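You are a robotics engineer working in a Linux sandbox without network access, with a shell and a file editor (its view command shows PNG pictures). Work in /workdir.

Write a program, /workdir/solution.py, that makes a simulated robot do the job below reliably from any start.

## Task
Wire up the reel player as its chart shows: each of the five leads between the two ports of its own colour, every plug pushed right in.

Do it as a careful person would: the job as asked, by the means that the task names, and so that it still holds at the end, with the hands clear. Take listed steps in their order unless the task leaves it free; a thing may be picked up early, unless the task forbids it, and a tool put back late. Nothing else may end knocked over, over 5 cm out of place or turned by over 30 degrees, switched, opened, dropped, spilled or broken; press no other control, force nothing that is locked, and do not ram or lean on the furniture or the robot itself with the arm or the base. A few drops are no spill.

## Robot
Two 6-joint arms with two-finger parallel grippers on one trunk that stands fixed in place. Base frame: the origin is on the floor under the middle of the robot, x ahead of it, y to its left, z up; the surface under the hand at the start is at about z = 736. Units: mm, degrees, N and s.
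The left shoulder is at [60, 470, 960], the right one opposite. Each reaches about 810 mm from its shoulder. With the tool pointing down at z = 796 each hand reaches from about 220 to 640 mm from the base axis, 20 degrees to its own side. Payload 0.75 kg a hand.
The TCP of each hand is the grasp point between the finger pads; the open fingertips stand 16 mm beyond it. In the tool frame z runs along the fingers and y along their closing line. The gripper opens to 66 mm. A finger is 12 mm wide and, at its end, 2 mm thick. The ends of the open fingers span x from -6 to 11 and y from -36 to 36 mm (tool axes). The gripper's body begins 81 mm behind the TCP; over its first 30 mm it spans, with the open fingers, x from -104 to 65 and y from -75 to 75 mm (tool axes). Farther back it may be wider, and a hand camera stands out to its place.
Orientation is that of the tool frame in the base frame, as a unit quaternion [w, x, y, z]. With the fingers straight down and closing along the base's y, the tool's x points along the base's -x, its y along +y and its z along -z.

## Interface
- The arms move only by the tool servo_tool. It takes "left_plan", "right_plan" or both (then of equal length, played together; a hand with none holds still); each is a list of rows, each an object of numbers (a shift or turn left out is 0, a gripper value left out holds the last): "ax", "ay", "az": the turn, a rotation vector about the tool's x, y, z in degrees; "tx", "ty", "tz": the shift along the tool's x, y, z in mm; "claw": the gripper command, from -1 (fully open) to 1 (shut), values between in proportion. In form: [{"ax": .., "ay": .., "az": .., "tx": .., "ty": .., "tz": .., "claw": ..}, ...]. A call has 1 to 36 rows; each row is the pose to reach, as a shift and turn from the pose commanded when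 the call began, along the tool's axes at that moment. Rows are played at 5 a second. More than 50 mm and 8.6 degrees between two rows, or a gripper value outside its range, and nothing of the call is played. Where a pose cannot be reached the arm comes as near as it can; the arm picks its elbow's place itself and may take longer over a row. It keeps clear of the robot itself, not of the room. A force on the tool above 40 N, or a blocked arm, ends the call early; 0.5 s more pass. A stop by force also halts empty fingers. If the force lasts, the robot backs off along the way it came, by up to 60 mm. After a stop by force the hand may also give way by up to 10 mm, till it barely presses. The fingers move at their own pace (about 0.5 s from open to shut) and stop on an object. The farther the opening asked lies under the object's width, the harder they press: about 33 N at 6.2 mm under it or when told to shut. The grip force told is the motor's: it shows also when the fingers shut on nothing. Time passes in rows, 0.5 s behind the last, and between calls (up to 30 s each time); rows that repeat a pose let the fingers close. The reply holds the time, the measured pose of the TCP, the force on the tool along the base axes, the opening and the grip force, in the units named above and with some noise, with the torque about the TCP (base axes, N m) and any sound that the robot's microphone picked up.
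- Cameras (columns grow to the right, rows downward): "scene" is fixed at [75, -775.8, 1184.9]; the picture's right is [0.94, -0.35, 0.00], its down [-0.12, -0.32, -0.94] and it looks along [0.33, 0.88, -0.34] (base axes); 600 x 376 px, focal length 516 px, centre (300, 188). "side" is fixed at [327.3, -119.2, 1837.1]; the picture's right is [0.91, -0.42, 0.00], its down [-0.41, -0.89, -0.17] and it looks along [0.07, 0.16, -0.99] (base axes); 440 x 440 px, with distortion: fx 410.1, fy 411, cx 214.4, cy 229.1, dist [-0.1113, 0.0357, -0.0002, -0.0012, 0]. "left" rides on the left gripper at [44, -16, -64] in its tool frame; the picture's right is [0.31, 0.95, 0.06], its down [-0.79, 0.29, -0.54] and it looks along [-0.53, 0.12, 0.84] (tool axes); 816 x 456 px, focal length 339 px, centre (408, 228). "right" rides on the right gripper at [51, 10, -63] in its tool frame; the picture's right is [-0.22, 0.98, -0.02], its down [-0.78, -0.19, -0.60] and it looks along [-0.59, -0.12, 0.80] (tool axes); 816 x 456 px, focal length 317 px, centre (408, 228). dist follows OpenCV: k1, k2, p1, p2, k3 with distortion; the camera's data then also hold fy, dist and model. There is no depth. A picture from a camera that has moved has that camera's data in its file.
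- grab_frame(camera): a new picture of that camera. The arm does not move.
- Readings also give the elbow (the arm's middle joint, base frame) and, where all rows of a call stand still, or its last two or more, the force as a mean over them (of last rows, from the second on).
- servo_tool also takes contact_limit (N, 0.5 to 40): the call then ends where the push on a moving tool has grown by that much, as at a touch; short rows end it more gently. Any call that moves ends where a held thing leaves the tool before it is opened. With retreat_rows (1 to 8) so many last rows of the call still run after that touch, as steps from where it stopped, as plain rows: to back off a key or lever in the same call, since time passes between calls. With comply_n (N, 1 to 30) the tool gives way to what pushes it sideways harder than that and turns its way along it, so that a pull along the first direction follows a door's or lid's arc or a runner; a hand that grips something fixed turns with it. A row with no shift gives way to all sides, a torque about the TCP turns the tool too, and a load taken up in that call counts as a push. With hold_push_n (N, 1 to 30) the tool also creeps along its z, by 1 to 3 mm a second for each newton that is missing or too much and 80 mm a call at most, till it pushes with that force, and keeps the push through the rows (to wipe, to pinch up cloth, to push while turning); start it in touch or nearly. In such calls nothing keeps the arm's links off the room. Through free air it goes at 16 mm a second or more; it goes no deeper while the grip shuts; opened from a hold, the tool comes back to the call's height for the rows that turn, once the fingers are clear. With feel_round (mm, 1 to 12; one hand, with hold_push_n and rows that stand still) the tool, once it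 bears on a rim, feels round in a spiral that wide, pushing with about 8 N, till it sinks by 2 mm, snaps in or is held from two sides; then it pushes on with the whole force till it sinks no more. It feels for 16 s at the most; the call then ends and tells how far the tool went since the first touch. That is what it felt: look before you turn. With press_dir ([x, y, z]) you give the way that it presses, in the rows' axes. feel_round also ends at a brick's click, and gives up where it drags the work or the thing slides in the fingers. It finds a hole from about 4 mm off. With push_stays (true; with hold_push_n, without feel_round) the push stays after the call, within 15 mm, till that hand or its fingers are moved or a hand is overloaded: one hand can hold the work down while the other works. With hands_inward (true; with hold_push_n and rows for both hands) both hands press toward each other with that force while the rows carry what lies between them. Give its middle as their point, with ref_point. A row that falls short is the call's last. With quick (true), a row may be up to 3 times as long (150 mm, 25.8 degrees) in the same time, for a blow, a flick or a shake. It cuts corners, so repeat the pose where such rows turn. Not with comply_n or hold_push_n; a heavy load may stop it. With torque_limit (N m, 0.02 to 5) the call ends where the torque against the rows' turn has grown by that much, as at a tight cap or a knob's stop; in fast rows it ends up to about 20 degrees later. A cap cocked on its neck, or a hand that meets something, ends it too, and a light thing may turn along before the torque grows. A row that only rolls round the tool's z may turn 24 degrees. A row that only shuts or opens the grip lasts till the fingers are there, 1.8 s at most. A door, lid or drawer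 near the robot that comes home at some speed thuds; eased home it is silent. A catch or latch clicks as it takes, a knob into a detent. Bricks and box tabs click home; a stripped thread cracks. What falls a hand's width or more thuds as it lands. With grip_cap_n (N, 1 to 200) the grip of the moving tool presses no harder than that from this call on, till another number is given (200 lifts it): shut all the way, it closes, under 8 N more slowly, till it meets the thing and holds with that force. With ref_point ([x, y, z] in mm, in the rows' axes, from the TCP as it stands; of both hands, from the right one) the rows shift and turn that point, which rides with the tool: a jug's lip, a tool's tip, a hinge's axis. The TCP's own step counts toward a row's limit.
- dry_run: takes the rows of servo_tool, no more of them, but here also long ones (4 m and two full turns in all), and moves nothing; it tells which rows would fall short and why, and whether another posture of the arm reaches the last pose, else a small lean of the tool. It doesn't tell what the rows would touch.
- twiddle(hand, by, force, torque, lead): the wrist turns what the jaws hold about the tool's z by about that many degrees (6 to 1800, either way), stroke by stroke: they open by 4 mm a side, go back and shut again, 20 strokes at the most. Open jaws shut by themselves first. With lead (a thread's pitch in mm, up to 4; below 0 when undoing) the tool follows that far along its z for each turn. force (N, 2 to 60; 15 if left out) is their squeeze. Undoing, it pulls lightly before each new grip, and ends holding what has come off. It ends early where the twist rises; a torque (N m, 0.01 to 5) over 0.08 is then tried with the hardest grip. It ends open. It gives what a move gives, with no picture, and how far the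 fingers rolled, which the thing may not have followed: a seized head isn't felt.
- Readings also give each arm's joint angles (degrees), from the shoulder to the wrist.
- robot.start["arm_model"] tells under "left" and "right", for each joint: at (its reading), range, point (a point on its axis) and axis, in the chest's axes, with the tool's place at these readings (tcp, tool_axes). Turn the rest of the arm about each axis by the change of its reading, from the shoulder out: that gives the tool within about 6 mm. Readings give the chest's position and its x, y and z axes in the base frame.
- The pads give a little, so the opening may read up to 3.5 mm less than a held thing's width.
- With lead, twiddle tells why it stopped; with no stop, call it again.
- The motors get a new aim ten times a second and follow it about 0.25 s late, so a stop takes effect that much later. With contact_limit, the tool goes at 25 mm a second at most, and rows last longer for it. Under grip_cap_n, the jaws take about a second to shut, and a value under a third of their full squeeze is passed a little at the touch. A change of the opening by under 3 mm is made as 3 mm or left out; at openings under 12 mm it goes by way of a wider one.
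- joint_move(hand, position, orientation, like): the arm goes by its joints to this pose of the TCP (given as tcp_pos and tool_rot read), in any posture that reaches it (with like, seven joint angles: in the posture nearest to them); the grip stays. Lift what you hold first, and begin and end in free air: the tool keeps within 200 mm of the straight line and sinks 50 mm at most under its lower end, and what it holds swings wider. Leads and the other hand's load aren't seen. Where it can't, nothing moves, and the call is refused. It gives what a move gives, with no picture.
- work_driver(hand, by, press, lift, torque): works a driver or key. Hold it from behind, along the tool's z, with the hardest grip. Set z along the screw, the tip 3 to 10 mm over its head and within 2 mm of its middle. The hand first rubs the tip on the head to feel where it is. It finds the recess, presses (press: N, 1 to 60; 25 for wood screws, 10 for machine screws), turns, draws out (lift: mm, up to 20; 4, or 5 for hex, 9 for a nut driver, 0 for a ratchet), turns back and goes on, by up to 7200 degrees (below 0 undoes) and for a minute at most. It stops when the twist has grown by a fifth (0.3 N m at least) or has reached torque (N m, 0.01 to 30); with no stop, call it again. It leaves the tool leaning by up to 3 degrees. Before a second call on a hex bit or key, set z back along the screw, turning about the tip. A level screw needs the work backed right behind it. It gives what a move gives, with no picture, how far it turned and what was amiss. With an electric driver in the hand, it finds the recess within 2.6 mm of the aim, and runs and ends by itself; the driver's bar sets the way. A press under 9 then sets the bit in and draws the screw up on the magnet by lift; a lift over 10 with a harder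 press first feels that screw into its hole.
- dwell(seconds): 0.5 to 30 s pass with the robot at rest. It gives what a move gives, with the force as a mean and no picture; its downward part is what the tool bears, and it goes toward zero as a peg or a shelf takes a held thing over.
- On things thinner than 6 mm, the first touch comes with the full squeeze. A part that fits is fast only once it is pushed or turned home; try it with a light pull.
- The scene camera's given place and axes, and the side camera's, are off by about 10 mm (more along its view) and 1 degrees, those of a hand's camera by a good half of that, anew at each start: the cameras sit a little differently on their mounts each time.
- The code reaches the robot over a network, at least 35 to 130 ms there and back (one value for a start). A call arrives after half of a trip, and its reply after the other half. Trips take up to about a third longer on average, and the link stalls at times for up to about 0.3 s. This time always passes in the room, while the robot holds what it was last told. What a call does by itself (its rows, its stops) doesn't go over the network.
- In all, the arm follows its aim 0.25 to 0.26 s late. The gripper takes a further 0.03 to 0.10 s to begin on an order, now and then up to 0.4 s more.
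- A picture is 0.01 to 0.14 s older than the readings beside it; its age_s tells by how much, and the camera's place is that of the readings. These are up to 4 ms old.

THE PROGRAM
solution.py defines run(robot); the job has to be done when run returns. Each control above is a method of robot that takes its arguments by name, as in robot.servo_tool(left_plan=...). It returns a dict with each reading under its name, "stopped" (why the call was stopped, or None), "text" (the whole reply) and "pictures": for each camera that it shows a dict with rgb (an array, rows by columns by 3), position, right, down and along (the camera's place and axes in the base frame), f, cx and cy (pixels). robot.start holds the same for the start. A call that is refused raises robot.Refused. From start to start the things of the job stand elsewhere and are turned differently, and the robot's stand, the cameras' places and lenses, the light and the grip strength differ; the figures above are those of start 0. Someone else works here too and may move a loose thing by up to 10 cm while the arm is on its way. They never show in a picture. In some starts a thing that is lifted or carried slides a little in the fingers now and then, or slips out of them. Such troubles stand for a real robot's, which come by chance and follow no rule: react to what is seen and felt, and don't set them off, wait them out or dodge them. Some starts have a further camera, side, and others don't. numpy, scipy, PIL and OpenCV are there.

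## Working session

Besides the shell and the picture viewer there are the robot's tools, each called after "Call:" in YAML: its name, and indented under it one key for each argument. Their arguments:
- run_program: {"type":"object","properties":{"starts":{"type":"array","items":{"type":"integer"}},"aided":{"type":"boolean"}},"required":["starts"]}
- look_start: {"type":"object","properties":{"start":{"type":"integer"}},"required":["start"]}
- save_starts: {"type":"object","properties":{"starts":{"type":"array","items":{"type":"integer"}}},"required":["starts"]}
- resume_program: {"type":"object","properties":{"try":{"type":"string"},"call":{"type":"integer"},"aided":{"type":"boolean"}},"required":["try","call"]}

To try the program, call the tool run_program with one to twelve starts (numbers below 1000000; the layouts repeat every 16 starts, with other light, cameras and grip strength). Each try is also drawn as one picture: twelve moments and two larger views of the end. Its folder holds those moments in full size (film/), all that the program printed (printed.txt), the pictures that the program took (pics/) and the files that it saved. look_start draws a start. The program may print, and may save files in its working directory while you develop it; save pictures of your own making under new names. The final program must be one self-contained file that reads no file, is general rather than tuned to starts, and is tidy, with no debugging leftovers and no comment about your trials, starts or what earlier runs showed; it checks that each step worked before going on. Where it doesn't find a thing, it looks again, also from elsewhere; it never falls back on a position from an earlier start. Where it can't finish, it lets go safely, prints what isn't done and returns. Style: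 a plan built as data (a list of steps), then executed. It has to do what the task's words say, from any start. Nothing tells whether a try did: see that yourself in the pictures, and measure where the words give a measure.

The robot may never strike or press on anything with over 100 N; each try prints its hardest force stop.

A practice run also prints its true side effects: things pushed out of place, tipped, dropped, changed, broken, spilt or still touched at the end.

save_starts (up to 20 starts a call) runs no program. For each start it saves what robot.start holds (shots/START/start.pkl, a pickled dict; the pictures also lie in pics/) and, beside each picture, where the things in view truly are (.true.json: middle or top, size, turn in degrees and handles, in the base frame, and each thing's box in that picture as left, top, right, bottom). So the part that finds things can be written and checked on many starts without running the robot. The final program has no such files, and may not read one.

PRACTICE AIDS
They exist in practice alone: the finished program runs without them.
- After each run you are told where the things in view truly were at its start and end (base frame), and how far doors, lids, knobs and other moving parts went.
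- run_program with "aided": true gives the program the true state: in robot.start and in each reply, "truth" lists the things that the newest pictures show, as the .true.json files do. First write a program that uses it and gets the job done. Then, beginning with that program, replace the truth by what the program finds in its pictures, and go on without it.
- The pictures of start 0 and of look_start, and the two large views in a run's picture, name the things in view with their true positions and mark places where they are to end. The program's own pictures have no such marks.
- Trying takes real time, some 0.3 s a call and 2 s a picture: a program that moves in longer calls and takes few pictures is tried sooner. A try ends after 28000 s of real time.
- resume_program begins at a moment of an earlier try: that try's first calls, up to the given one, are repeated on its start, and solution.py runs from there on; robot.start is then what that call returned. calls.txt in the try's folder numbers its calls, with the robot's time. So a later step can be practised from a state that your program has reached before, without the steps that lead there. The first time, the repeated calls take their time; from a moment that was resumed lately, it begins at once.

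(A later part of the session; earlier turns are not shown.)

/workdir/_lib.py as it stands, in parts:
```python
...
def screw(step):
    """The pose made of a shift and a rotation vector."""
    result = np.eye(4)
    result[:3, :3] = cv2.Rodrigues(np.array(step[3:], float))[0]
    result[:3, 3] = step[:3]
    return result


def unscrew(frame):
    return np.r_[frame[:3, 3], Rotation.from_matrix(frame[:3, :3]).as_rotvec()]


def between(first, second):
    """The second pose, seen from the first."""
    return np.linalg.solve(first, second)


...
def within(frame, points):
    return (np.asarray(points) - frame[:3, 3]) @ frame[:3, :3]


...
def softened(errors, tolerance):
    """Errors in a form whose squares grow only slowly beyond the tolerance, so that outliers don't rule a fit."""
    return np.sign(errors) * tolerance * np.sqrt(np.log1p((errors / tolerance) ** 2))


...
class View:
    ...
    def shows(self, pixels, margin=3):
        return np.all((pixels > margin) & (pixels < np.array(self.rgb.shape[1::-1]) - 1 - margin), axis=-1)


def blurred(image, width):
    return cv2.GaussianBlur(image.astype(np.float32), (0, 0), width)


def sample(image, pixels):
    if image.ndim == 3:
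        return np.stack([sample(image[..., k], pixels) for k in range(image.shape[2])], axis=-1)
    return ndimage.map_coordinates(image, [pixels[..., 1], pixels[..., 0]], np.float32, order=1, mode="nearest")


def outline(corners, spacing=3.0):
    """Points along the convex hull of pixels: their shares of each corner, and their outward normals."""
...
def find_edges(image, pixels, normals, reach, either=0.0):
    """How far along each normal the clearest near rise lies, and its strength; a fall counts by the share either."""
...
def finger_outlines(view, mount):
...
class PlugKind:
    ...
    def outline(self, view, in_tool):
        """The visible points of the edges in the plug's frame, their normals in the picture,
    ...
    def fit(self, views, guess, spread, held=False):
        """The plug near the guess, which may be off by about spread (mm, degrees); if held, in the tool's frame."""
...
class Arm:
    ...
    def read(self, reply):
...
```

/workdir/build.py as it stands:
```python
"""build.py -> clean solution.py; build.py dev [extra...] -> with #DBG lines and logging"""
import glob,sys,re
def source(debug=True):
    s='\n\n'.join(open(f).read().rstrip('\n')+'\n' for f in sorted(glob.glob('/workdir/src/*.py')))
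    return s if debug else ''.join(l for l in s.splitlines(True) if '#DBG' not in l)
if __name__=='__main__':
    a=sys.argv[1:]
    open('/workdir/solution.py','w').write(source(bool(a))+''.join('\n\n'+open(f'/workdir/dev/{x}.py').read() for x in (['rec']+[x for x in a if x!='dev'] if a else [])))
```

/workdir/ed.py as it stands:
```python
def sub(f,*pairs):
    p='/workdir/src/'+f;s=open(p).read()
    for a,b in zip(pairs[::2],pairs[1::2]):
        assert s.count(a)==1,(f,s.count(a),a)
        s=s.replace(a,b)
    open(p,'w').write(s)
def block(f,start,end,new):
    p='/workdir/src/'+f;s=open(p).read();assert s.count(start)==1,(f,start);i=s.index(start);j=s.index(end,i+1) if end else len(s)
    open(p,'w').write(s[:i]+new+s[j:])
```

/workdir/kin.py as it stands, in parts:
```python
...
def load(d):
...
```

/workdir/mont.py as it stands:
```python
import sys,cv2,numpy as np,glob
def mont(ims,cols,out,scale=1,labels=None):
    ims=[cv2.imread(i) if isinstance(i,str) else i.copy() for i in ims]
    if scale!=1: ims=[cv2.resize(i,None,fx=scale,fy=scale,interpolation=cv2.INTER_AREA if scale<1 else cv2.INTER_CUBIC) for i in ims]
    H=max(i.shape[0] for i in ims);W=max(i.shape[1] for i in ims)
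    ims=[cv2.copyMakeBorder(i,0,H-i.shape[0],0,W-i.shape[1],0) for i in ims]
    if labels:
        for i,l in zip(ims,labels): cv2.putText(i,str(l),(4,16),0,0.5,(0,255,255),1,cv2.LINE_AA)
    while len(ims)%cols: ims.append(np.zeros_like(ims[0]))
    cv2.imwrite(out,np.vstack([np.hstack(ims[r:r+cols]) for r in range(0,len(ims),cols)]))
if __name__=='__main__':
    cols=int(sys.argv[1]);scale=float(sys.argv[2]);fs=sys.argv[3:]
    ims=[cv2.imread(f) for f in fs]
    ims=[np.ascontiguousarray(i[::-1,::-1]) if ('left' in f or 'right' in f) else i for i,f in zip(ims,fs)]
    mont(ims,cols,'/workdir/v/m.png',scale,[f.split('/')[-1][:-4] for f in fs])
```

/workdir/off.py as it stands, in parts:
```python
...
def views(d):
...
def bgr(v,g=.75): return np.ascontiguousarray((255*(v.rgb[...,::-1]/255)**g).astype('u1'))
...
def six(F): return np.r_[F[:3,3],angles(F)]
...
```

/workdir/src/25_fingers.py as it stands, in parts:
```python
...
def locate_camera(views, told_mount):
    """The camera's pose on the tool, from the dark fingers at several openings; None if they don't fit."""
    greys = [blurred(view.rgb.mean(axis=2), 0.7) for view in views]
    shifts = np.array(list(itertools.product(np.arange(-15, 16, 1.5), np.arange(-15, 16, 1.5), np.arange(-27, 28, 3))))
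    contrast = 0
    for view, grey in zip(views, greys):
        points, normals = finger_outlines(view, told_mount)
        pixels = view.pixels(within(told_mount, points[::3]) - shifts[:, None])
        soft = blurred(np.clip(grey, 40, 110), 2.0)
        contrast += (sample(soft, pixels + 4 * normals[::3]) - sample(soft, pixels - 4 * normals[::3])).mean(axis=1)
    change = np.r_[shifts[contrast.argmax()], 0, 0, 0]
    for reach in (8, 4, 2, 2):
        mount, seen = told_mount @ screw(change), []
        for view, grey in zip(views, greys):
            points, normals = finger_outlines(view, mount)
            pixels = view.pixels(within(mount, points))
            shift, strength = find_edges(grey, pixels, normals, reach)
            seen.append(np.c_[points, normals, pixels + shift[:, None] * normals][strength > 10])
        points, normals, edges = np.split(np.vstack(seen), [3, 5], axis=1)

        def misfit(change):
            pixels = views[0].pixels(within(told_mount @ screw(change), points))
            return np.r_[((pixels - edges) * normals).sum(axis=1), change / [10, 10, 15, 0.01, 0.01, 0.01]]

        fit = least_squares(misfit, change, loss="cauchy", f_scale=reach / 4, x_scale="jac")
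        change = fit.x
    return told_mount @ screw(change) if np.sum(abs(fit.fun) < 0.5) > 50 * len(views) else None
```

View /workdir/v/m.png

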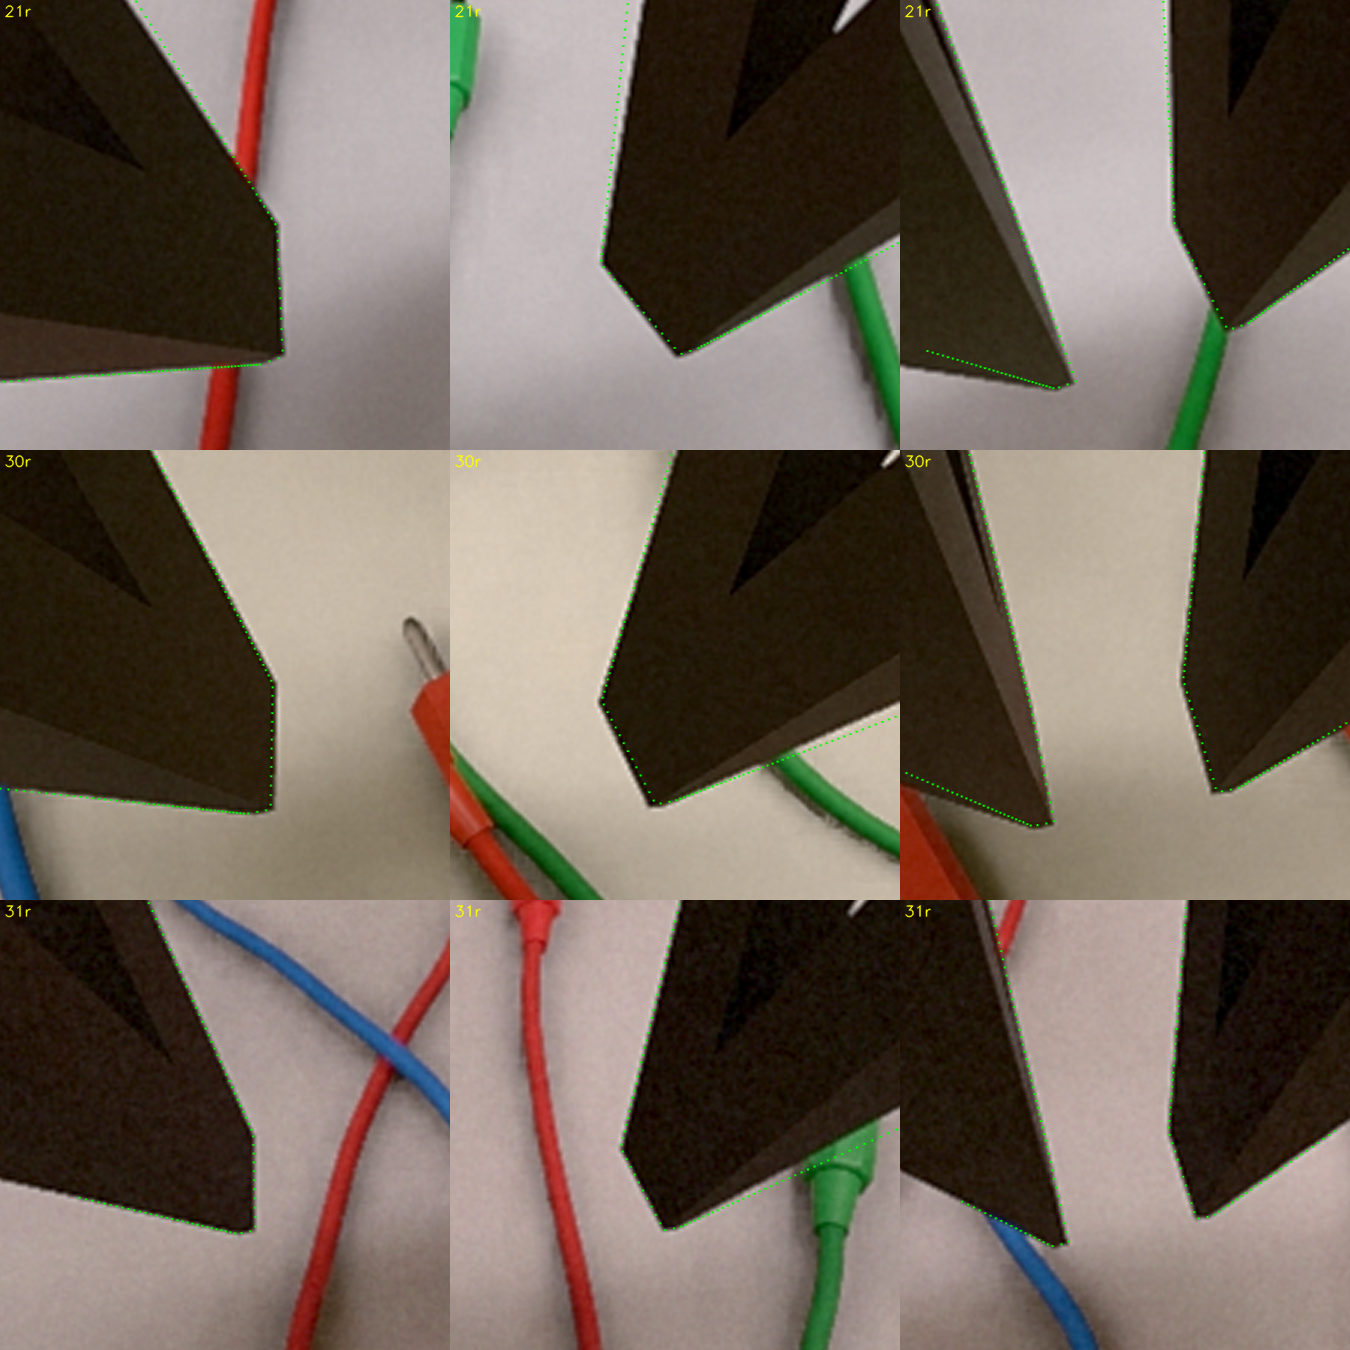

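```bash
cd /workdir && cat > d20.py <<'E'
from off import *
import os
if not os.path.exists('fing.pkl'):
    D={}
    for d in sorted(glob.glob('runs/019_*')+glob.glob('runs/02[01]_*')):
        A,V=views(d)
        for h,a in A.items():
            W=[v for v in V if v.arm is a][:4]
            for v in W: v.arm=None
            D[d[14:]+h[0]]=(W,a.told_mount)
    pickle.dump(D,open('fing.pkl','wb'))
D=pickle.load(open('fing.pkl','rb'))
def locate(views, told_mount, rounds):
    greys = [blurred(view.rgb.mean(axis=2), 0.7) for view in views]
    shifts = np.array(list(itertools.product(np.arange(-15, 16, 1.5), np.arange(-15, 16, 1.5), np.arange(-27, 28, 3))))
    contrast = 0
    for view, grey in zip(views, greys):
        points, normals = finger_outlines(view, told_mount)
        pixels = view.pixels(within(told_mount, points[::3]) - shifts[:, None])
        soft = blurred(np.clip(grey, 40, 110), 2.0)
        contrast += (sample(soft, pixels + 4 * normals[::3]) - sample(soft, pixels - 4 * normals[::3])).mean(axis=1)
    out=[]
    for R in rounds:
      change = np.r_[shifts[contrast.argmax()], 0, 0, 0]
      for reach,turn in R:
        mount, seen,n = told_mount @ screw(change), [],0
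        for view, grey in zip(views, greys):
            points, normals = finger_outlines(view, mount)
            pixels = view.pixels(within(mount, points));n+=view.shows(pixels).sum()
            shift, strength = find_edges(grey, pixels, normals, reach)
            seen.append(np.c_[points, normals, pixels + shift[:, None] * normals][strength > 10])
        points, normals, edges = np.split(np.vstack(seen), [3, 5], axis=1)
        def misfit(change):
            pixels = views[0].pixels(within(told_mount @ screw(change), points))
            return np.r_[((pixels - edges) * normals).sum(axis=1), change / [10, 10, 15, turn, turn, turn]]
        if turn==0.01: fit = least_squares(misfit, change, loss="cauchy", f_scale=reach / 4, x_scale="jac")
        else: fit = least_squares(lambda c:np.r_[softened(misfit(c)[:-6],reach/4),misfit(c)[-6:]], change, x_scale="jac")
        change = fit.x
      out.append('%s %.2f'%(six(screw(change)).round(1),np.sum(abs(misfit(change))<0.5)/n))
    return shifts[contrast.argmax()],out
for k,(W,t) in D.items():
    s,o=locate(W,t,[[(8,.01),(4,.01),(2,.01),(2,.01)],[(12,1e-4),(8,1e-4),(6,1e-3),(4,.009),(2,.009),(2,.009)]])
    print(k,s,*o)
E
OPENBLAS_NUM_THREADS=1 python3 d20.py
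```

```text
0l [ 4.5 -4.5 -6. ] [ 4.2 -4.1 -6.2 -0.1 -0.5  0.1] 0.88 [ 4.2 -4.1 -6.2 -0.1 -0.5  0.1] 0.88
0r [-3.  0. -9.] [ -3.4   1.3 -11.5   0.2  -0.2   0.2] 0.91 [ -3.4   1.2 -11.5   0.2  -0.2   0.2] 0.91
2l [ 0. -3.  0.] [-0.4 -3.  -1.1 -0.9 -0.   0.1] 0.95 [-0.4 -3.  -1.1 -0.8 -0.   0.1] 0.96
2r [ 1.5 -1.5  0. ] [ 1.8 -1.5  0.9 -0.8  0.5  0.4] 0.80 [ 1.7 -1.6  0.9 -0.8  0.5  0.3] 0.79
4l [ 3.  0. -6.] [ 2.5  0.4 -6.8  0.2 -0.6  0.1] 0.96 [ 2.6  0.4 -6.7  0.2 -0.6  0.1] 0.96
4r [-1.5 -6.   9. ] [-2.8 -6.1  6.7  0.9 -0.6 -0.5] 0.83 [-2.8 -6.   6.7  0.9 -0.6 -0.4] 0.84
9l [-3.  -4.5 -3. ] [-3.6 -3.7 -3.4 -0.4 -0.7  0. ] 0.86 [-3.5 -3.7 -3.4 -0.4 -0.7  0. ] 0.86
9r [-1.5  1.5  3. ] [-1.6  1.5  3.7  0.1  0.1 -0.3] 0.72 [-1.6  1.4  3.7  0.1  0.1 -0.3] 0.71
10l [ 1.5 -6.  -9. ] [ 1.6 -5.8 -8.8 -0.3  0.1 -0.2] 0.93 [ 1.6 -5.8 -8.8 -0.3  0.1 -0.2] 0.92
10r [ 0. -3.  6.] [ 0.1 -1.7  5.6  0.7 -0.1  0.7] 0.75 [ 0.1 -1.8  5.6  0.7 -0.1  0.6] 0.74
11l [-1.5 -3.   0. ] [-1.9 -3.7  2.8  0.  -0.6  0.1] 0.84 [-1.8 -3.7  2.8  0.  -0.6  0.1] 0.84
11r [ 0.  -1.5  6. ] [-0.2 -1.1  4.5  0.2  0.   0.1] 0.77 [-0.2 -1.1  4.5  0.2  0.   0.1] 0.77
12l [ 0.  0. -3.] [ 0.1  0.6 -3.  -0.2 -0.3  0.5] 0.83 [ 0.2  0.5 -3.  -0.3 -0.2  0.5] 0.82
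12r [7.5 0.  3. ] [ 7.7  0.3  3.5  0.4 -0.  -0.2] 0.71 [ 7.7  0.3  3.5  0.4 -0.  -0.1] 0.71
13l [ 7.5  4.5 -9. ] [ 7.4  4.2 -7.2  0.  -0.4  0. ] 0.84 [ 7.4  4.2 -7.2  0.  -0.4 -0. ] 0.83
13r [ 6. -9. -3.] [ 6.2 -7.3 -4.7  0.  -0.1  0.7] 0.90 [ 6.2 -7.6 -4.7  0.1 -0.1  0.5] 0.88
14l [0. 0. 6.] [-1.   0.3  5.7 -0.7 -0.   0.1] 0.91 [-1.   0.3  5.7 -0.6 -0.   0.1] 0.91
14r [ 4.5 -4.5 -6. ] [ 4.7 -5.3 -4.8 -0.1 -0.2 -0.3] 0.87 [ 4.7 -5.2 -4.8 -0.1 -0.2 -0.3] 0.86
15l [-4.5  4.5 -6. ] [-3.2  5.4 -8.6 -0.2  0.5  0.3] 0.84 [-3.3  5.3 -8.6 -0.2  0.4  0.2] 0.84
15r [ 0.  0. -6.] [ 1.2 -1.7 -3.6 -0.1  0.4 -0.8] 0.83 [ 1.3 -1.6 -3.6 -0.1  0.4 -0.7] 0.84
16l [-3.  3. -6.] [-3.3  4.2 -8.4  0.  -0.4  0.2] 0.72 [-3.3  4.1 -8.4  0.  -0.4  0.2] 0.72
16r [ 1.5  6.  -3. ] [ 2.   4.5 -2.   0.5  0.1 -0.9] 0.79 [ 2.   4.7 -2.   0.5  0.1 -0.8] 0.78
3l [1.5 0.  0. ] [ 1.   1.4 -0.6  0.2 -0.2  0.5] 0.86 [ 1.   1.3 -0.6  0.2 -0.2  0.4] 0.86
3r [ 3.  -1.5  0. ] [ 2.3 -0.4  0.3  0.3 -0.5  0.8] 0.88 [ 2.3 -0.6  0.3  0.3 -0.5  0.7] 0.88
5l [1.5 3.  9. ] [ 1.1  3.1 10.  -0.4 -0.  -0.3] 0.72 [ 1.   3.1 10.  -0.3 -0.  -0.3] 0.71
5r [ 9.   4.5 -3. ] [ 7.6 -0.7 -1.2  1.  -0.9 -3.2] 0.45 [ 9.   5.  -1.4 -0.2 -0.1  0.3] 0.71
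6l [-4.5  0.   3. ] [-5.2  0.4  4.5  0.3  0.1  0.4] 0.72 [-5.2  0.4  4.5  0.3  0.1  0.4] 0.72
6r [ 4.5 -1.5  0. ] [ 4.4 -3.5  3.6  0.  -0.6 -1.1] 0.49 [ 5.5 -1.2  3.3 -0.3  0.1  0.5] 0.71
7l [ 0.  -1.5  3. ] [-0.  -0.   2.3  0.2 -0.1  0.8] 0.79 [-0.  -0.2  2.3  0.2 -0.1  0.6] 0.79
7r [ 0. -6.  3.] [ 1.2 -5.2  2.7  0.1  0.6  0.5] 0.79 [ 1.2 -5.3  2.7  0.1  0.6  0.4] 0.79
8l [-1.5  4.5  6. ] [-1.   2.7  5.4 -1.   0.3 -1.6] 0.50 [-1.6  6.2  5.2 -0.3 -0.1  0.3] 0.73
8r [ 3. -3. -3.] [ 4.  -2.7 -4.4 -0.2  0.7 -0.2] 0.86 [ 3.9 -2.7 -4.4 -0.2  0.6 -0.2] 0.85
17l [-3.  -1.5  6. ] [-2.2  0.1  4.6  0.4  0.2  0.6] 0.83 [-2.2 -0.   4.6  0.4  0.2  0.5] 0.83
17r [ 0.   1.5 -6. ] [ 0.4  1.3 -6.1 -0.2  0.1 -0.5] 0.76 [ 0.4  1.4 -6.1 -0.2  0.1 -0.4] 0.75
18l [ 3.   1.5 12. ] [ 3.8 -0.6 12.2 -0.8  0.6 -1.6] 0.57 [ 3.4  2.  12.1 -0.4  0.3  0.2] 0.78
18r [ 0.   1.5 -3. ] [-0.5 -1.4 -1.8  0.6  0.1 -1.3] 0.49 [ 0.5  1.5 -1.6 -0.   0.7  0.6] 0.70
19l [-6.   1.5  3. ] [-7.3  1.5  3.6  0.  -0.6  0. ] 0.71 [-7.3  1.6  3.6  0.  -0.5  0.1] 0.72
19r [ 4.5 -1.5 -3. ] [ 3.7 -0.9 -4.9 -0.3 -0.3  0.2] 0.77 [ 3.8 -0.9 -4.9 -0.3 -0.3  0.2] 0.77
20l [-4.5 -1.5  0. ] [-4.8 -1.7  1.  -0.2  0.  -0.2] 0.82 [-4.8 -1.7  1.  -0.2  0.  -0.2] 0.82
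20r [-4.5  4.5 -3. ] [-5.4  5.6 -1.3 -0.6 -0.6  0.9] 0.79 [-5.3  5.5 -1.3 -0.6 -0.6  0.8] 0.79
21l [ 4.5  1.5 -6. ] [ 3.7  1.7 -4.6 -0.2 -0.2  0.3] 0.80 [ 3.7  1.5 -4.6 -0.3 -0.2  0.2] 0.79
21r [ 3. -3. 15.] [ 2.4 -6.4 14.4  0.7 -1.  -3.8] 0.41 [ 3.5 -1.7 15.1  0.1 -0.1  0. ] 0.63
22l [-3.  -4.5  6. ] [-3.1 -3.7  4.7 -0.5 -0.1  0.3] 0.86 [-3.1 -3.7  4.7 -0.5 -0.1  0.3] 0.87
22r [ 3.  0. -6.] [ 2.9 -0.5 -6.4  0.5 -0.3 -0.6] 0.84 [ 2.9 -0.4 -6.4  0.5 -0.3 -0.6] 0.84
23l [-1.5 -3.  -3. ] [-0.5 -3.7 -1.3  0.4  0.3 -0.1] 0.83 [-0.6 -3.7 -1.3  0.4  0.3 -0.1] 0.83
23r [ 0.   1.5 -3. ] [ 0.5  2.4 -3.4 -0.1 -0.   0. ] 0.70 [ 0.5  2.8 -3.5 -0.1 -0.   0.2] 0.75
25l [  0.   9. -15.] [  0.    8.9 -14.5  -0.    0.1  -0.3] 0.85 [ -0.    9.  -14.5  -0.    0.1  -0.3] 0.86
25r [ -4.5   6.  -21. ] [ -3.9   5.5 -22.8   0.3   0.1  -0.6] 0.90 [ -3.9   5.6 -22.8   0.3   0.1  -0.6] 0.90
28l [ 3.  -4.5  3. ] [ 4.3 -4.9  2.  -0.   0.6 -0.3] 0.96 [ 4.2 -4.9  2.  -0.   0.5 -0.3] 0.97
28r [-1.5 -7.5 -6. ] [-2.5 -8.8 -4.5 -0.  -0.7 -0.6] 0.77 [-2.4 -8.6 -4.5 -0.  -0.6 -0.4] 0.79
30l [-1.5  3.   0. ] [-1.4  0.3 -1.7 -0.3  0.6 -2. ] 0.53 [-1.8  3.6 -1.7  0.2  0.4 -0. ] 0.77
30r [ 1.5  1.5 12. ] [ 0.9 -1.3 11.4 -0.1 -0.1 -2.1] 0.43 [ 1.2  2.2 10.7 -0.5  0.1  0.2] 0.66
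31l [-4.5 -3.   0. ] [-4.3 -1.  -2.3 -0.2  0.2  0.7] 0.73 [-4.3 -1.1 -2.3 -0.2  0.2  0.7] 0.73
31r [-4.5  0.  -3. ] [-4.4  0.4 -3.7 -0.1 -0.   0.2] 0.86 [-4.4  0.4 -3.7 -0.1 -0.   0.2] 0.86
32l [ 0.  -1.5 -3. ] [-1.2 -2.7 -0.3 -0.4 -1.1 -0.1] 0.78 [-1.1 -2.7 -0.3 -0.4 -1.  -0.1] 0.79
32r [-6. -3. -3.] [-5.6 -2.6 -1.1 -0.1 -0.1  0. ] 0.92 [-5.6 -2.6 -1.1 -0.1 -0.1  0. ] 0.92
```

```bash
cd /workdir && cat > d21.py <<'E'
from off import *
D=pickle.load(open('fing.pkl','rb'))
def locate(views, told_mount):
    greys = [blurred(view.rgb.mean(axis=2), 0.7) for view in views]
    shifts = np.array(list(itertools.product(np.arange(-15, 16, 1.5), np.arange(-15, 16, 1.5), np.arange(-27, 28, 3))))
    contrast = 0
    for view, grey in zip(views, greys):
        points, normals = finger_outlines(view, told_mount)
        pixels = view.pixels(within(told_mount, points[::3]) - shifts[:, None])
        soft = blurred(np.clip(grey, 40, 110), 2.0)
        contrast += (sample(soft, pixels + 4 * normals[::3]) - sample(soft, pixels - 4 * normals[::3])).mean(axis=1)
    out=[]
    for ex in ([1e-3]*4,[1,1e-3,1e-3,1e-3],[1,1,1,1]):
      change = np.r_[shifts[contrast.argmax()], 0, 0, 0,0,0,0,0]
      for reach,turn in [(12,1e-4),(8,1e-4),(6,1e-3),(4,.009),(2,.009),(2,.009)]:
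        mount, seen,n = told_mount @ screw(change[:6]), [],0
        for view, grey in zip(views, greys):
            points, normals = finger_outlines(view, mount)
            pixels = view.pixels(within(mount, points));n+=view.shows(pixels).sum()
            shift, strength = find_edges(grey, pixels, normals, reach)
            seen.append(np.c_[points, normals, pixels + shift[:, None] * normals][strength > 10])
        points, normals, edges = np.split(np.vstack(seen), [3, 5], axis=1)
        def misfit(c):
            P=points+np.sign(points)*[0,c[7],0]
            pixels = views[0].pixels(within(told_mount @ screw(c[:6]), P))
            r=(pixels-views[0].centre)/views[0].focal
            pixels=pixels+(pixels-views[0].centre)*(c[8]/100+c[9]/50*(r**2).sum(1,keepdims=True))
            return np.r_[((pixels - edges) * normals).sum(axis=1)+c[6], c / [10, 10, 15, turn, turn, turn,*ex]]
        fit = least_squares(lambda c:np.r_[softened(misfit(c)[:-10],reach/4),misfit(c)[-10:]], change, x_scale="jac")
        change = fit.x
      out.append('%s %s %.2f'%(six(screw(change[:6])).round(1),change[6:][np.array(ex)>.1].round(2),np.sum(abs(misfit(change))<0.5)/n))
    return out
for k,(W,t) in list(D.items())[24:]:
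    print(k,*locate(W,t))
E
OPENBLAS_NUM_THREADS=1 python3 d21.py
```

```text
5l [ 1.   3.1 10.  -0.3 -0.  -0.3] [] 0.72 [ 1.   3.2  9.9 -0.4 -0.  -0.3] [-0.11] 0.71 [ 1.   3.2 10.1 -0.4 -0.1 -0.3] [-0.18 -0.02 -0.29 -0.15] 0.72
5r [ 9.   5.  -1.4 -0.2 -0.1  0.3] [] 0.72 [ 9.1  4.9 -1.2 -0.2 -0.1  0.3] [0.16] 0.72 [ 9.   5.  -0.8 -0.2 -0.1  0.3] [ 0.17 -0.02 -0.15 -0.76] 0.71
6l [-5.2  0.4  4.5  0.3  0.1  0.4] [] 0.73 [-5.3  0.4  4.3  0.3  0.   0.4] [-0.19] 0.72 [-5.3  0.4  4.7  0.3  0.   0.4] [-0.22 -0.02 -0.31 -0.27] 0.72
6r [ 5.5 -1.2  3.3 -0.3  0.1  0.5] [] 0.71 [ 5.5 -1.1  3.1 -0.3  0.1  0.5] [-0.22] 0.70 [ 4.7 -3.5  2.4  0.2 -0.4 -1.2] [-0.3   0.16 -0.1   0.86] 0.48
7l [-0.  -0.2  2.3  0.2 -0.1  0.6] [] 0.79 [ 0.1 -0.2  2.5  0.3 -0.   0.7] [0.17] 0.79 [ 0.3 -0.3  2.1  0.3  0.1  0.6] [ 0.04 -0.02  0.1   0.88] 0.79
7r [ 1.2 -5.3  2.7  0.1  0.6  0.4] [] 0.80 [ 1.2 -5.3  2.7  0.1  0.6  0.4] [-0.03] 0.79 [ 1.2 -5.2  2.3  0.1  0.6  0.4] [-0.33 -0.09 -0.    1.01] 0.85
8l [-1.6  6.2  5.2 -0.3 -0.1  0.3] [] 0.74 [-1.7  6.2  5.1 -0.3 -0.1  0.3] [-0.06] 0.74 [-1.7  6.2  5.5 -0.3 -0.1  0.3] [-0.2  -0.06 -0.3  -0.19] 0.73
8r [ 3.9 -2.7 -4.4 -0.2  0.6 -0.2] [] 0.86 [ 4.3 -2.6 -4.9 -0.2  0.8 -0.2] [-0.34] 0.93 [ 4.3 -2.3 -4.9 -0.2  0.8 -0.2] [-0.61 -0.1  -0.07  0.09] 0.92
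17l [-2.2 -0.   4.6  0.4  0.2  0.5] [] 0.84 [-2.3  0.2  4.1  0.4  0.1  0.5] [-0.37] 0.89 [-2.2  0.2  4.1  0.4  0.2  0.4] [-0.55 -0.07 -0.16  0.51] 0.89
17r [ 0.4  1.4 -6.1 -0.2  0.1 -0.4] [] 0.76 [ 0.5  1.4 -6.5 -0.2  0.1 -0.5] [-0.26] 0.79 [ 0.4  1.2 -6.7 -0.2  0.1 -0.6] [-0.29  0.    0.    0.74] 0.80
18l [ 3.4  2.  12.1 -0.4  0.3  0.2] [] 0.78 [ 3.4  2.1 12.  -0.4  0.3  0.2] [-0.06] 0.78 [ 3.2  2.1 12.4 -0.4  0.2  0.2] [-0.35 -0.12 -0.25 -0.42] 0.79
18r [ 0.5  1.5 -1.6 -0.   0.7  0.6] [] 0.71 [ 0.4  1.5 -1.6 -0.   0.6  0.6] [0.08] 0.72 [ 0.6  1.3 -0.9 -0.   0.7  0.5] [ 0.11 -0.04 -0.39 -0.58] 0.74
19l [-7.3  1.6  3.6  0.  -0.5  0.1] [] 0.72 [-7.3  1.6  3.4  0.  -0.5  0.1] [-0.09] 0.73 [-6.4 -0.3  1.7 -0.5  0.1 -1.3] [-0.15  0.16  0.85 -0.84] 0.55
19r [ 3.8 -0.9 -4.9 -0.3 -0.3  0.2] [] 0.78 [ 4.1 -0.7 -5.5 -0.2 -0.2  0.3] [-0.41] 0.85 [ 4.  -0.9 -5.9 -0.2 -0.2  0.1] [-0.4   0.05 -0.02  0.92] 0.86
20l [-4.8 -1.7  1.  -0.2  0.  -0.2] [] 0.83 [-4.8 -1.7  0.9 -0.2  0.  -0.2] [-0.07] 0.83 [-4.9 -1.5  0.6 -0.2 -0.  -0.1] [-0.3  -0.09  0.17  0.38] 0.83
20r [-5.3  5.5 -1.3 -0.6 -0.6  0.8] [] 0.80 [-5.4  5.5 -1.2 -0.6 -0.6  0.9] [0.07] 0.79 [-5.2  5.4 -0.4 -0.6 -0.5  0.8] [-0.21 -0.11 -0.68 -0.45] 0.77
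21l [ 3.7  1.5 -4.6 -0.3 -0.2  0.2] [] 0.80 [ 3.7  1.6 -4.7 -0.3 -0.2  0.2] [-0.09] 0.80 [ 3.9  1.5 -4.7 -0.2 -0.1  0.1] [-0.25 -0.05 -0.28  0.57] 0.83
21r [ 3.5 -1.7 15.1  0.1 -0.1  0. ] [] 0.63 [ 3.5 -1.7 15.2  0.1 -0.1  0. ] [0.1] 0.63 [ 3.1 -5.5 13.3  0.8 -0.4 -3. ] [ 0.34  0.08  1.86 -1.72] 0.27
22l [-3.1 -3.7  4.7 -0.5 -0.1  0.3] [] 0.87 [-3.1 -3.7  4.8 -0.4 -0.1  0.3] [0.04] 0.87 [-3.3 -3.8  4.3 -0.5 -0.2  0.2] [-0.05 -0.02  0.38  0.58] 0.86
22r [ 2.9 -0.4 -6.4  0.5 -0.3 -0.6] [] 0.84 [ 2.9 -0.4 -6.4  0.5 -0.3 -0.6] [0.02] 0.84 [ 2.9 -0.4 -6.6  0.5 -0.3 -0.6] [-0.09 -0.03  0.16  0.3 ] 0.86
23l [-0.6 -3.7 -1.3  0.4  0.3 -0.1] [] 0.84 [-0.5 -3.7 -1.3  0.4  0.3 -0.1] [0.06] 0.83 [-0.5 -3.5 -1.5  0.4  0.3 -0.1] [-0.29 -0.13  0.28  0.04] 0.86
23r [ 0.5  2.8 -3.5 -0.1 -0.   0.2] [] 0.75 [ 0.5  2.7 -3.3 -0.2 -0.   0.2] [0.14] 0.76 [ 0.5  2.8 -3.  -0.2 -0.   0.3] [ 0.06 -0.06 -0.11 -0.5 ] 0.75
25l [ -0.    9.  -14.5  -0.    0.1  -0.3] [] 0.86 [  0.    9.  -14.5  -0.    0.1  -0.3] [-0.] 0.86 [ -0.    9.1 -14.5  -0.    0.1  -0.2] [-0.21 -0.09  0.17 -0.21] 0.87
25r [ -3.9   5.6 -22.8   0.3   0.1  -0.6] [] 0.90 [ -3.7   5.9 -23.2   0.3   0.2  -0.5] [-0.23] 0.92 [ -3.6   5.9 -23.    0.3   0.3  -0.5] [-0.42 -0.08 -0.12 -0.14] 0.93
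28l [ 4.2 -4.9  2.  -0.   0.5 -0.3] [] 0.97 [ 4.2 -4.9  2.1 -0.   0.5 -0.2] [0.03] 0.97 [ 4.1 -4.7  2.7 -0.   0.5 -0.2] [-0.28 -0.13 -0.4  -0.55] 0.98
28r [-2.4 -8.6 -4.5 -0.  -0.6 -0.4] [] 0.79 [-2.2 -8.5 -5.   0.  -0.5 -0.5] [-0.44] 0.87 [-2.2 -8.3 -5.   0.  -0.4 -0.4] [-0.67 -0.1   0.17 -0.26] 0.87
30l [-1.8  3.6 -1.7  0.2  0.4 -0. ] [] 0.77 [-1.8  3.6 -1.8  0.2  0.4  0. ] [-0.05] 0.78 [-1.5  0.6 -3.5 -0.3  0.6 -1.8] [ 0.25  0.3   0.97 -1.36] 0.55
30r [ 1.2  2.2 10.7 -0.5  0.1  0.2] [] 0.66 [ 1.1  2.2 10.9 -0.5  0.   0.3] [0.25] 0.65 [ 1.2  2.6 12.  -0.5  0.1  0.5] [-0.1  -0.15 -0.59 -1.57] 0.66
31l [-4.3 -1.1 -2.3 -0.2  0.2  0.7] [] 0.74 [-4.3 -1.2 -2.1 -0.1  0.2  0.7] [0.16] 0.73 [-3.9 -2.2 -3.7 -0.3  0.5 -0.1] [-0.15  0.06  0.83  0.63] 0.56
31r [-4.4  0.4 -3.7 -0.1 -0.   0.2] [] 0.86 [-4.4  0.4 -3.8 -0.1 -0.   0.2] [-0.07] 0.86 [-4.4  0.5 -4.  -0.1 -0.   0.1] [-0.27 -0.06  0.08  0.49] 0.86
32l [-1.1 -2.7 -0.3 -0.4 -1.  -0.1] [] 0.80 [-1.1 -2.7 -0.2 -0.4 -1.  -0.1] [0.09] 0.79 [-1.  -2.6 -0.8 -0.3 -0.9 -0.1] [-0.24 -0.09  0.3   0.92] 0.84
32r [-5.6 -2.6 -1.1 -0.1 -0.1  0. ] [] 0.92 [-5.6 -2.5 -0.9 -0.1 -0.1  0.1] [0.14] 0.91 [-5.6 -2.2 -0.8 -0.1 -0.1  0.1] [-0.36 -0.19 -0.03 -0.19] 0.97
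```

```bash
cd /workdir && python3 - <<'E'
from ed import *
sub('src/25_fingers.py','''    for reach in (8, 4, 2, 2):
''','''    for reach, turn in ((12, 1e-4), (8, 1e-4), (6, 1e-3), (4, 0.01), (2, 0.01), (2, 0.01)):
''','''            return np.r_[((pixels - edges) * normals).sum(axis=1), change / [10, 10, 15, 0.01, 0.01, 0.01]]

        fit = least_squares(misfit, change, loss="cauchy", f_scale=reach / 4, x_scale="jac")
''','''            gaps = ((pixels - edges) * normals).sum(axis=1)
            return np.r_[softened(gaps, reach / 4), change / [10, 10, 15, turn, turn, turn]]

        fit = least_squares(misfit, change, x_scale="jac")
''')
E
cat > d22.py <<'E'
from off import *
D=pickle.load(open('fing.pkl','rb'))
ims=[];L=[]
for k in sys.argv[1:]:
    W,t=D[k];m=locate_camera(W,t);print(six(between(t,m)))
    for v in (W[0],W[2]):
        P,N=finger_outlines(v,m);px=v.pixels(within(m,P));s,st=find_edges(blurred(v.rgb.mean(2),.7),px,N,8)
        im=bgr(v,.5)
        for p,e in zip(px,s): cv2.circle(im,tuple(p.round().astype(int).tolist()),1,(0,255,0) if abs(e)<.6 else (0,0,255) if e>0 else (255,0,0),-1)
        ims.append(np.ascontiguousarray(im[::-1,::-1]));L.append(k)
mont(ims,2,'v/m.png',1,L)
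E
OPENBLAS_NUM_THREADS=1 python3 d22.py 21r 19l 30r
```

```text
[ 2.4  -6.45 14.36  0.7  -0.98 -3.84]
[-7.31  1.46  3.61  0.02 -0.55  0.03]
[ 0.94 -1.3  11.39 -0.07 -0.11 -2.1 ]Traceback (most recent call last):
  File "<stdin>", line 2, in <module>
  File "/workdir/ed.py", line 2, in sub
    p='/workdir/src/'+f;s=open(p).read()
                          ~~~~^^^
FileNotFoundError: [Errno 2] No such file or directory: '/workdir/src/src/25_fingers.py'
```

View /workdir/v/m.png

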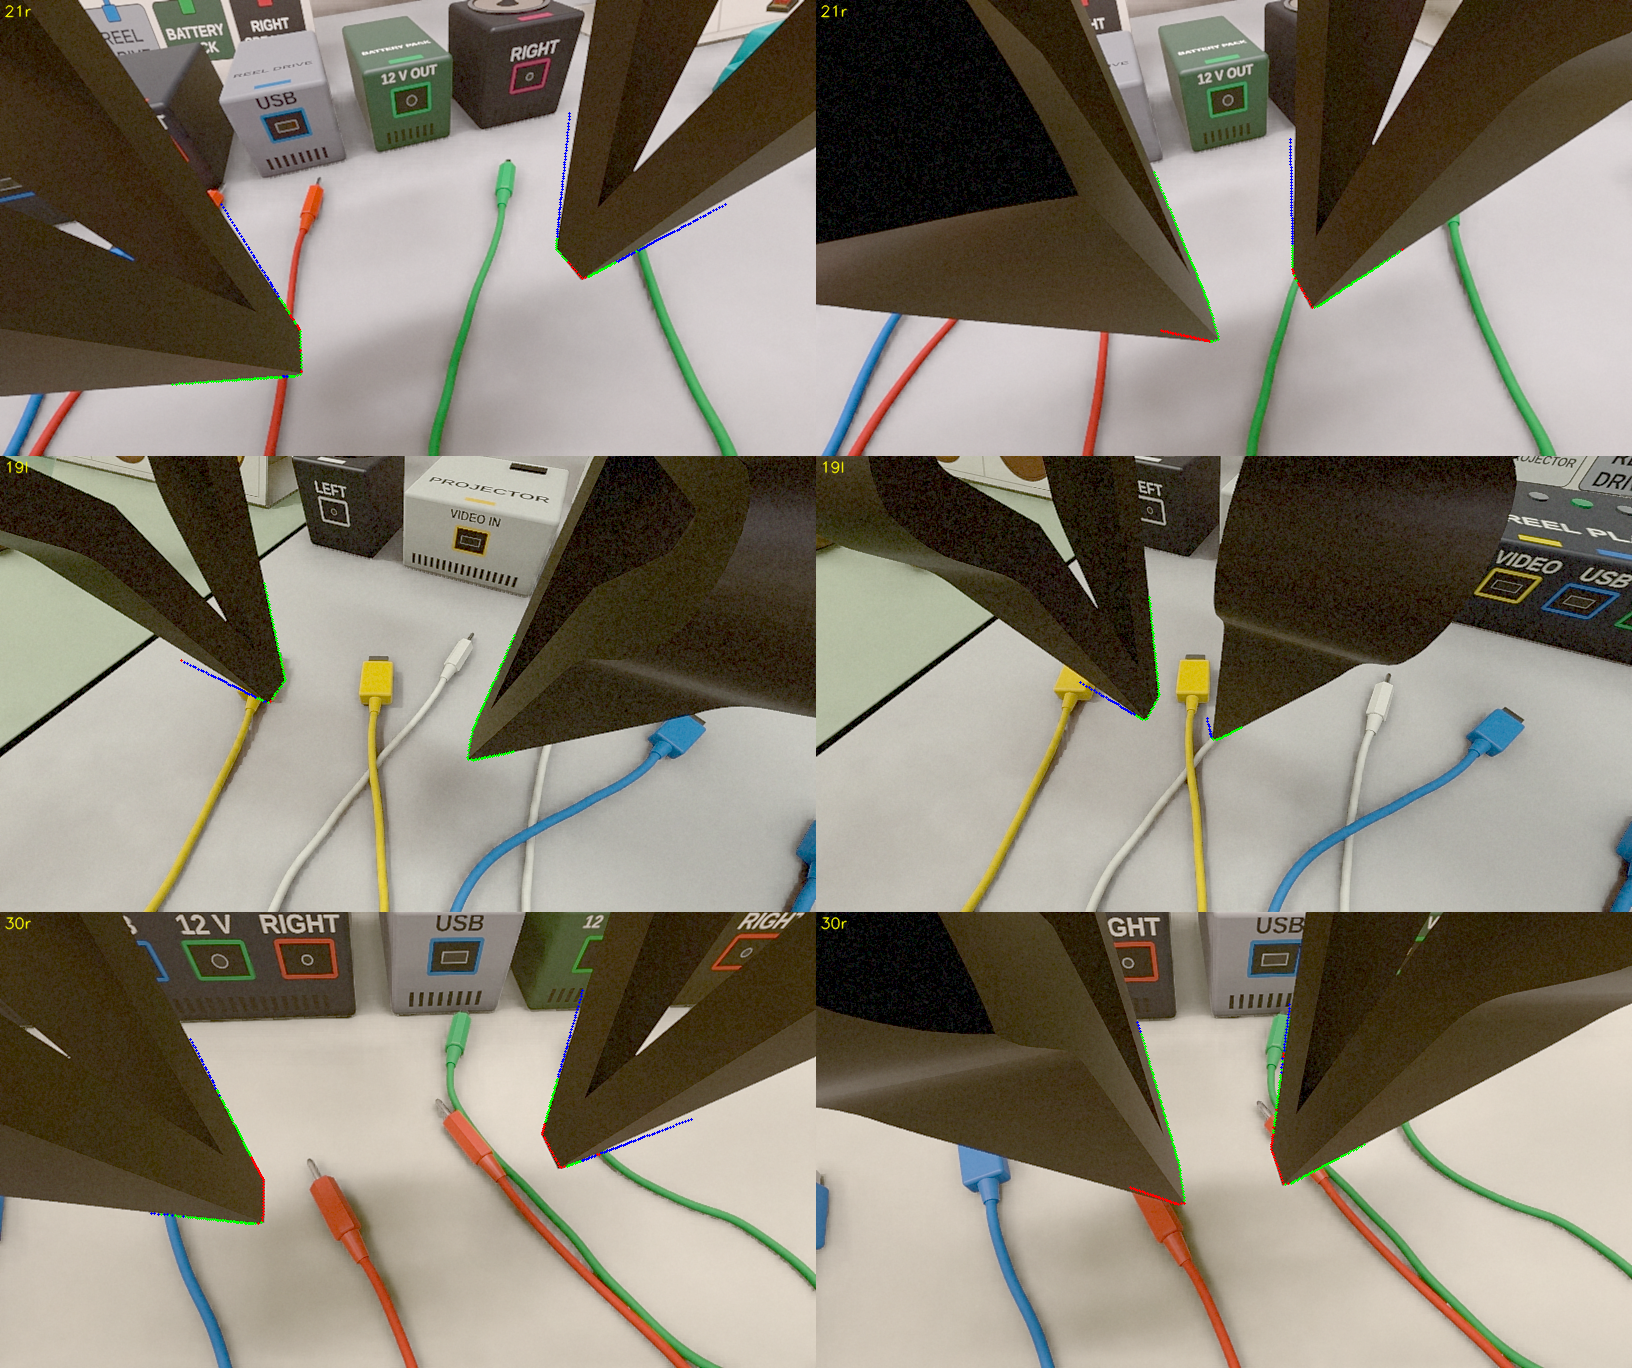

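```bash
cd /workdir && python3 - <<'E'
from ed import *
sub('25_fingers.py','''    for reach in (8, 4, 2, 2):
''','''    for reach, turn in ((12, 1e-4), (8, 1e-4), (6, 1e-3), (4, 0.01), (2, 0.01), (2, 0.01)):
''','''            return np.r_[((pixels - edges) * normals).sum(axis=1), change / [10, 10, 15, 0.01, 0.01, 0.01]]

        fit = least_squares(misfit, change, loss="cauchy", f_scale=reach / 4, x_scale="jac")
''','''            gaps = ((pixels - edges) * normals).sum(axis=1)
            return np.r_[softened(gaps, reach / 4), change / [10, 10, 15, turn, turn, turn]]

        fit = least_squares(misfit, change, x_scale="jac")
''')
E
cat > d23.py <<'E'
from off import *
D=pickle.load(open('fing.pkl','rb'))
keys=list(D);C=np.array([unscrew(between(D[k][1],locate_camera(*D[k]))) for k in keys])
G={k:[blurred(v.rgb.mean(2),.7) for v in D[k][0]] for k in keys}
def shape(p):
    # half widths: tip inner, tip outer; tip thickness; far vertices
    return np.array([(3.6+sign*x,y,z) for sign in (1,-1) for x,y,z in ((p[0],0,16),(p[1],p[2],16),(p[3],p[4],-30),(p[5],p[6],-30),(p[7],p[8],-30))])
p=np.array([5,5,1.6,19,2,18,12,11,21.])
for it,reach in enumerate((12,12,8,8,6,4,3,2,2)):
    F=shape(p);H=np.zeros((len(p),len(p)));g=np.zeros(len(p));back=[];fr=[]
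    for k,c in zip(keys,C):
        W,t=D[k];m=t@screw(c);S=[];O=[];SG=[];N=[];E=[];n=0
        for v,grey in zip(W,G[k]):
            for side in (1,-1):
                f=(F+[0,v.opening/2,0])*[1,side,1];sh,nm=outline(v.pixels(within(m,f)));al=sh@F
                ok=(al[:,1]<12)&(al[:,2]>-15);sh,nm=sh[ok],nm[ok];px=v.pixels(within(m,sh@f))
                s,st=find_edges(grey,px,nm,reach);ok=(st>10)&v.shows(px);n+=v.shows(px).sum()
                S.append(sh[ok]);N.append(nm[ok]);E.append((px+s[:,None]*nm)[ok]);O+=[[0,v.opening/2,0]]*ok.sum();SG+=[[1,side,1]]*ok.sum()
        S,N,E=map(np.vstack,(S,N,E));O=np.array(O);SG=np.array(SG)
        def res(x): return ((W[0].pixels(within(t@screw(x[:6]),(S@shape(x[6:])+O)*SG))-E)*N).sum(1)
        x=np.r_[c,p];r=res(x);J=np.array([(res(x+1e-5*e)-r)/1e-5 for e in np.eye(len(x))]).T
        w=1/(1+(r/(reach/4))**2);A=J.T@(J*w[:,None]);b=J.T@(w*r);pr=1/np.array([10,10,15,.003,.003,.003])**2
        A[:6,:6]+=np.diag(pr);b[:6]+=pr*c;Ai=np.linalg.inv(A[:6,:6])
        H+=A[6:,6:]-A[6:,:6]@Ai@A[:6,6:];g+=b[6:]-A[6:,:6]@Ai@b[:6];back.append((Ai,A[:6,6:],b[:6]));fr.append((abs(r)<.5).sum()/n)
    dp=-np.linalg.solve(H+np.eye(len(p))*3,g);p=p+dp
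    C=C-np.array([Ai@(b+B@dp) for Ai,B,b in back])
    print(p,'inl mean %.2f min %.2f'%(np.mean(fr),min(fr)),'rot mean',np.degrees(C[:,3:]).mean(0),'sd',np.degrees(C[:,3:]).std(0))
E
OPENBLAS_NUM_THREADS=1 python3 d23.py
```

```text
[ 4.93  4.98  1.58 20.12  3.93 15.55 18.42 14.09 22.3 ] inl mean 0.31 min 0.23 rot mean [-0.05  0.   -0.04] sd [0.28 0.28 0.35]
[ 4.95  5.03  1.65 19.91  4.22 15.69 18.81 14.59 21.79] inl mean 0.82 min 0.63 rot mean [-0.32  0.04 -0.03] sd [0.28 0.36 0.38]
[ 4.95  5.08  1.62 19.69  4.2  15.5  19.59 14.75 21.7 ] inl mean 0.91 min 0.63 rot mean [-0.39  0.05 -0.03] sd [0.29 0.39 0.38]
[ 4.93  5.12  1.58 19.54  4.18 15.57 19.56 14.81 21.71] inl mean 0.91 min 0.64 rot mean [-0.42  0.05 -0.04] sd [0.29 0.4  0.39]
[ 4.92  5.14  1.56 19.52  4.17 15.38 20.11 14.78 21.75] inl mean 0.91 min 0.65 rot mean [-0.4   0.05 -0.04] sd [0.28 0.39 0.39]
[ 4.9   5.15  1.55 19.52  4.15 15.47 19.74 14.71 21.8 ] inl mean 0.91 min 0.68 rot mean [-0.36  0.05 -0.04] sd [0.27 0.36 0.38]
[ 4.89  5.15  1.55 19.55  4.15 15.46 19.65 14.63 21.85] inl mean 0.90 min 0.68 rot mean [-0.3   0.05 -0.04] sd [0.26 0.33 0.37]
[ 4.88  5.16  1.55 19.6   4.14 15.44 19.5  14.55 21.87] inl mean 0.90 min 0.66 rot mean [-0.22  0.04 -0.04] sd [0.25 0.3  0.36]
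[ 4.87  5.16  1.55 19.64  4.14 15.45 19.44 14.53 21.9 ] inl mean 0.90 min 0.64 rot mean [-0.21  0.04 -0.04] sd [0.24 0.29 0.36]
```

```bash
cd /workdir && python3 - <<'E'
s=open('d23.py').read()
a=s.index('    return np.array([(3.6');b=s.index('for it,reach')
s=s[:a]+'''    return np.array([(3.6+x,y,z) for x,y,z in ((p[0],0,16),(p[0],p[1],16),(p[2],p[3],-30),(p[4],p[5],-30),(-p[0],0,16),(-p[0],p[1],16),(-p[6],p[7],-30),(-p[4],p[5],-30),(p[8],p[9],-30))])
p=np.array([5,1.6,19.6,4.15,14.7,21.8,19.6,4.15,19,9])
'''+s[b:]
s+='''
ims=[];L=[];F=shape(p)
for i in np.argsort(fr)[:3]:
    k=keys[i];W,t=D[k];m=t@screw(C[i])
    for v in (W[1],W[3]):
        im=bgr(v,.5)
        for side in (1,-1):
            f=(F+[0,v.opening/2,0])*[1,side,1];sh,nm=outline(v.pixels(within(m,f)));al=sh@F
            ok=(al[:,1]<12)&(al[:,2]>-15);sh,nm=sh[ok],nm[ok];px=v.pixels(within(m,sh@f));s,st=find_edges(blurred(v.rgb.mean(2),.7),px,nm,8)
            for q,e in zip(px,s): cv2.circle(im,tuple(q.round().astype(int).tolist()),1,(0,255,0) if abs(e)<.6 else (0,0,255) if e>0 else (255,0,0),-1)
        ims.append(np.ascontiguousarray(im[::-1,::-1][:400,100:716]));L.append(k+' %.2f'%fr[i])
mont(ims,2,'v/m.png',1,L)
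'''
open('d24.py','w').write(s)
E
OPENBLAS_NUM_THREADS=1 python3 d24.py
```

```text
[ 4.97  1.6  17.    4.6  13.96 22.25 21.    4.4  16.21 16.05] inl mean 0.56 min 0.38 rot mean [ 0.02  0.05 -0.04] sd [0.27 0.31 0.33]
[ 4.97  1.58 15.12  5.01 13.94 22.25 21.09  4.42 14.83 19.81] inl mean 0.91 min 0.65 rot mean [ 0.03  0.04 -0.04] sd [0.27 0.29 0.33]
[ 4.97  1.58 14.62  5.09 13.92 22.27 21.14  4.43 14.5  20.71] inl mean 0.96 min 0.86 rot mean [ 0.03  0.04 -0.04] sd [0.27 0.29 0.33]
[ 4.97  1.58 14.48  5.08 13.92 22.27 21.15  4.44 14.45 20.83] inl mean 0.96 min 0.87 rot mean [ 0.03  0.04 -0.05] sd [0.27 0.29 0.33]
[ 4.97  1.58 14.44  5.08 13.92 22.28 21.15  4.44 14.45 20.85] inl mean 0.96 min 0.87 rot mean [ 0.03  0.04 -0.05] sd [0.26 0.29 0.33]
[ 4.97  1.58 14.43  5.07 13.92 22.28 21.15  4.43 14.45 20.84] inl mean 0.96 min 0.87 rot mean [ 0.03  0.04 -0.05] sd [0.26 0.29 0.33]
[ 4.97  1.58 14.43  5.07 13.92 22.27 21.13  4.43 14.46 20.82] inl mean 0.96 min 0.87 rot mean [ 0.03  0.04 -0.04] sd [0.25 0.28 0.33]
[ 4.97  1.58 14.43  5.07 13.93 22.26 21.12  4.42 14.47 20.79] inl mean 0.96 min 0.87 rot mean [ 0.03  0.04 -0.04] sd [0.24 0.27 0.32]
[ 4.97  1.59 14.43  5.07 13.93 22.27 21.12  4.42 14.47 20.79] inl mean 0.96 min 0.86 rot mean [ 0.03  0.04 -0.04] sd [0.24 0.27 0.32]
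```

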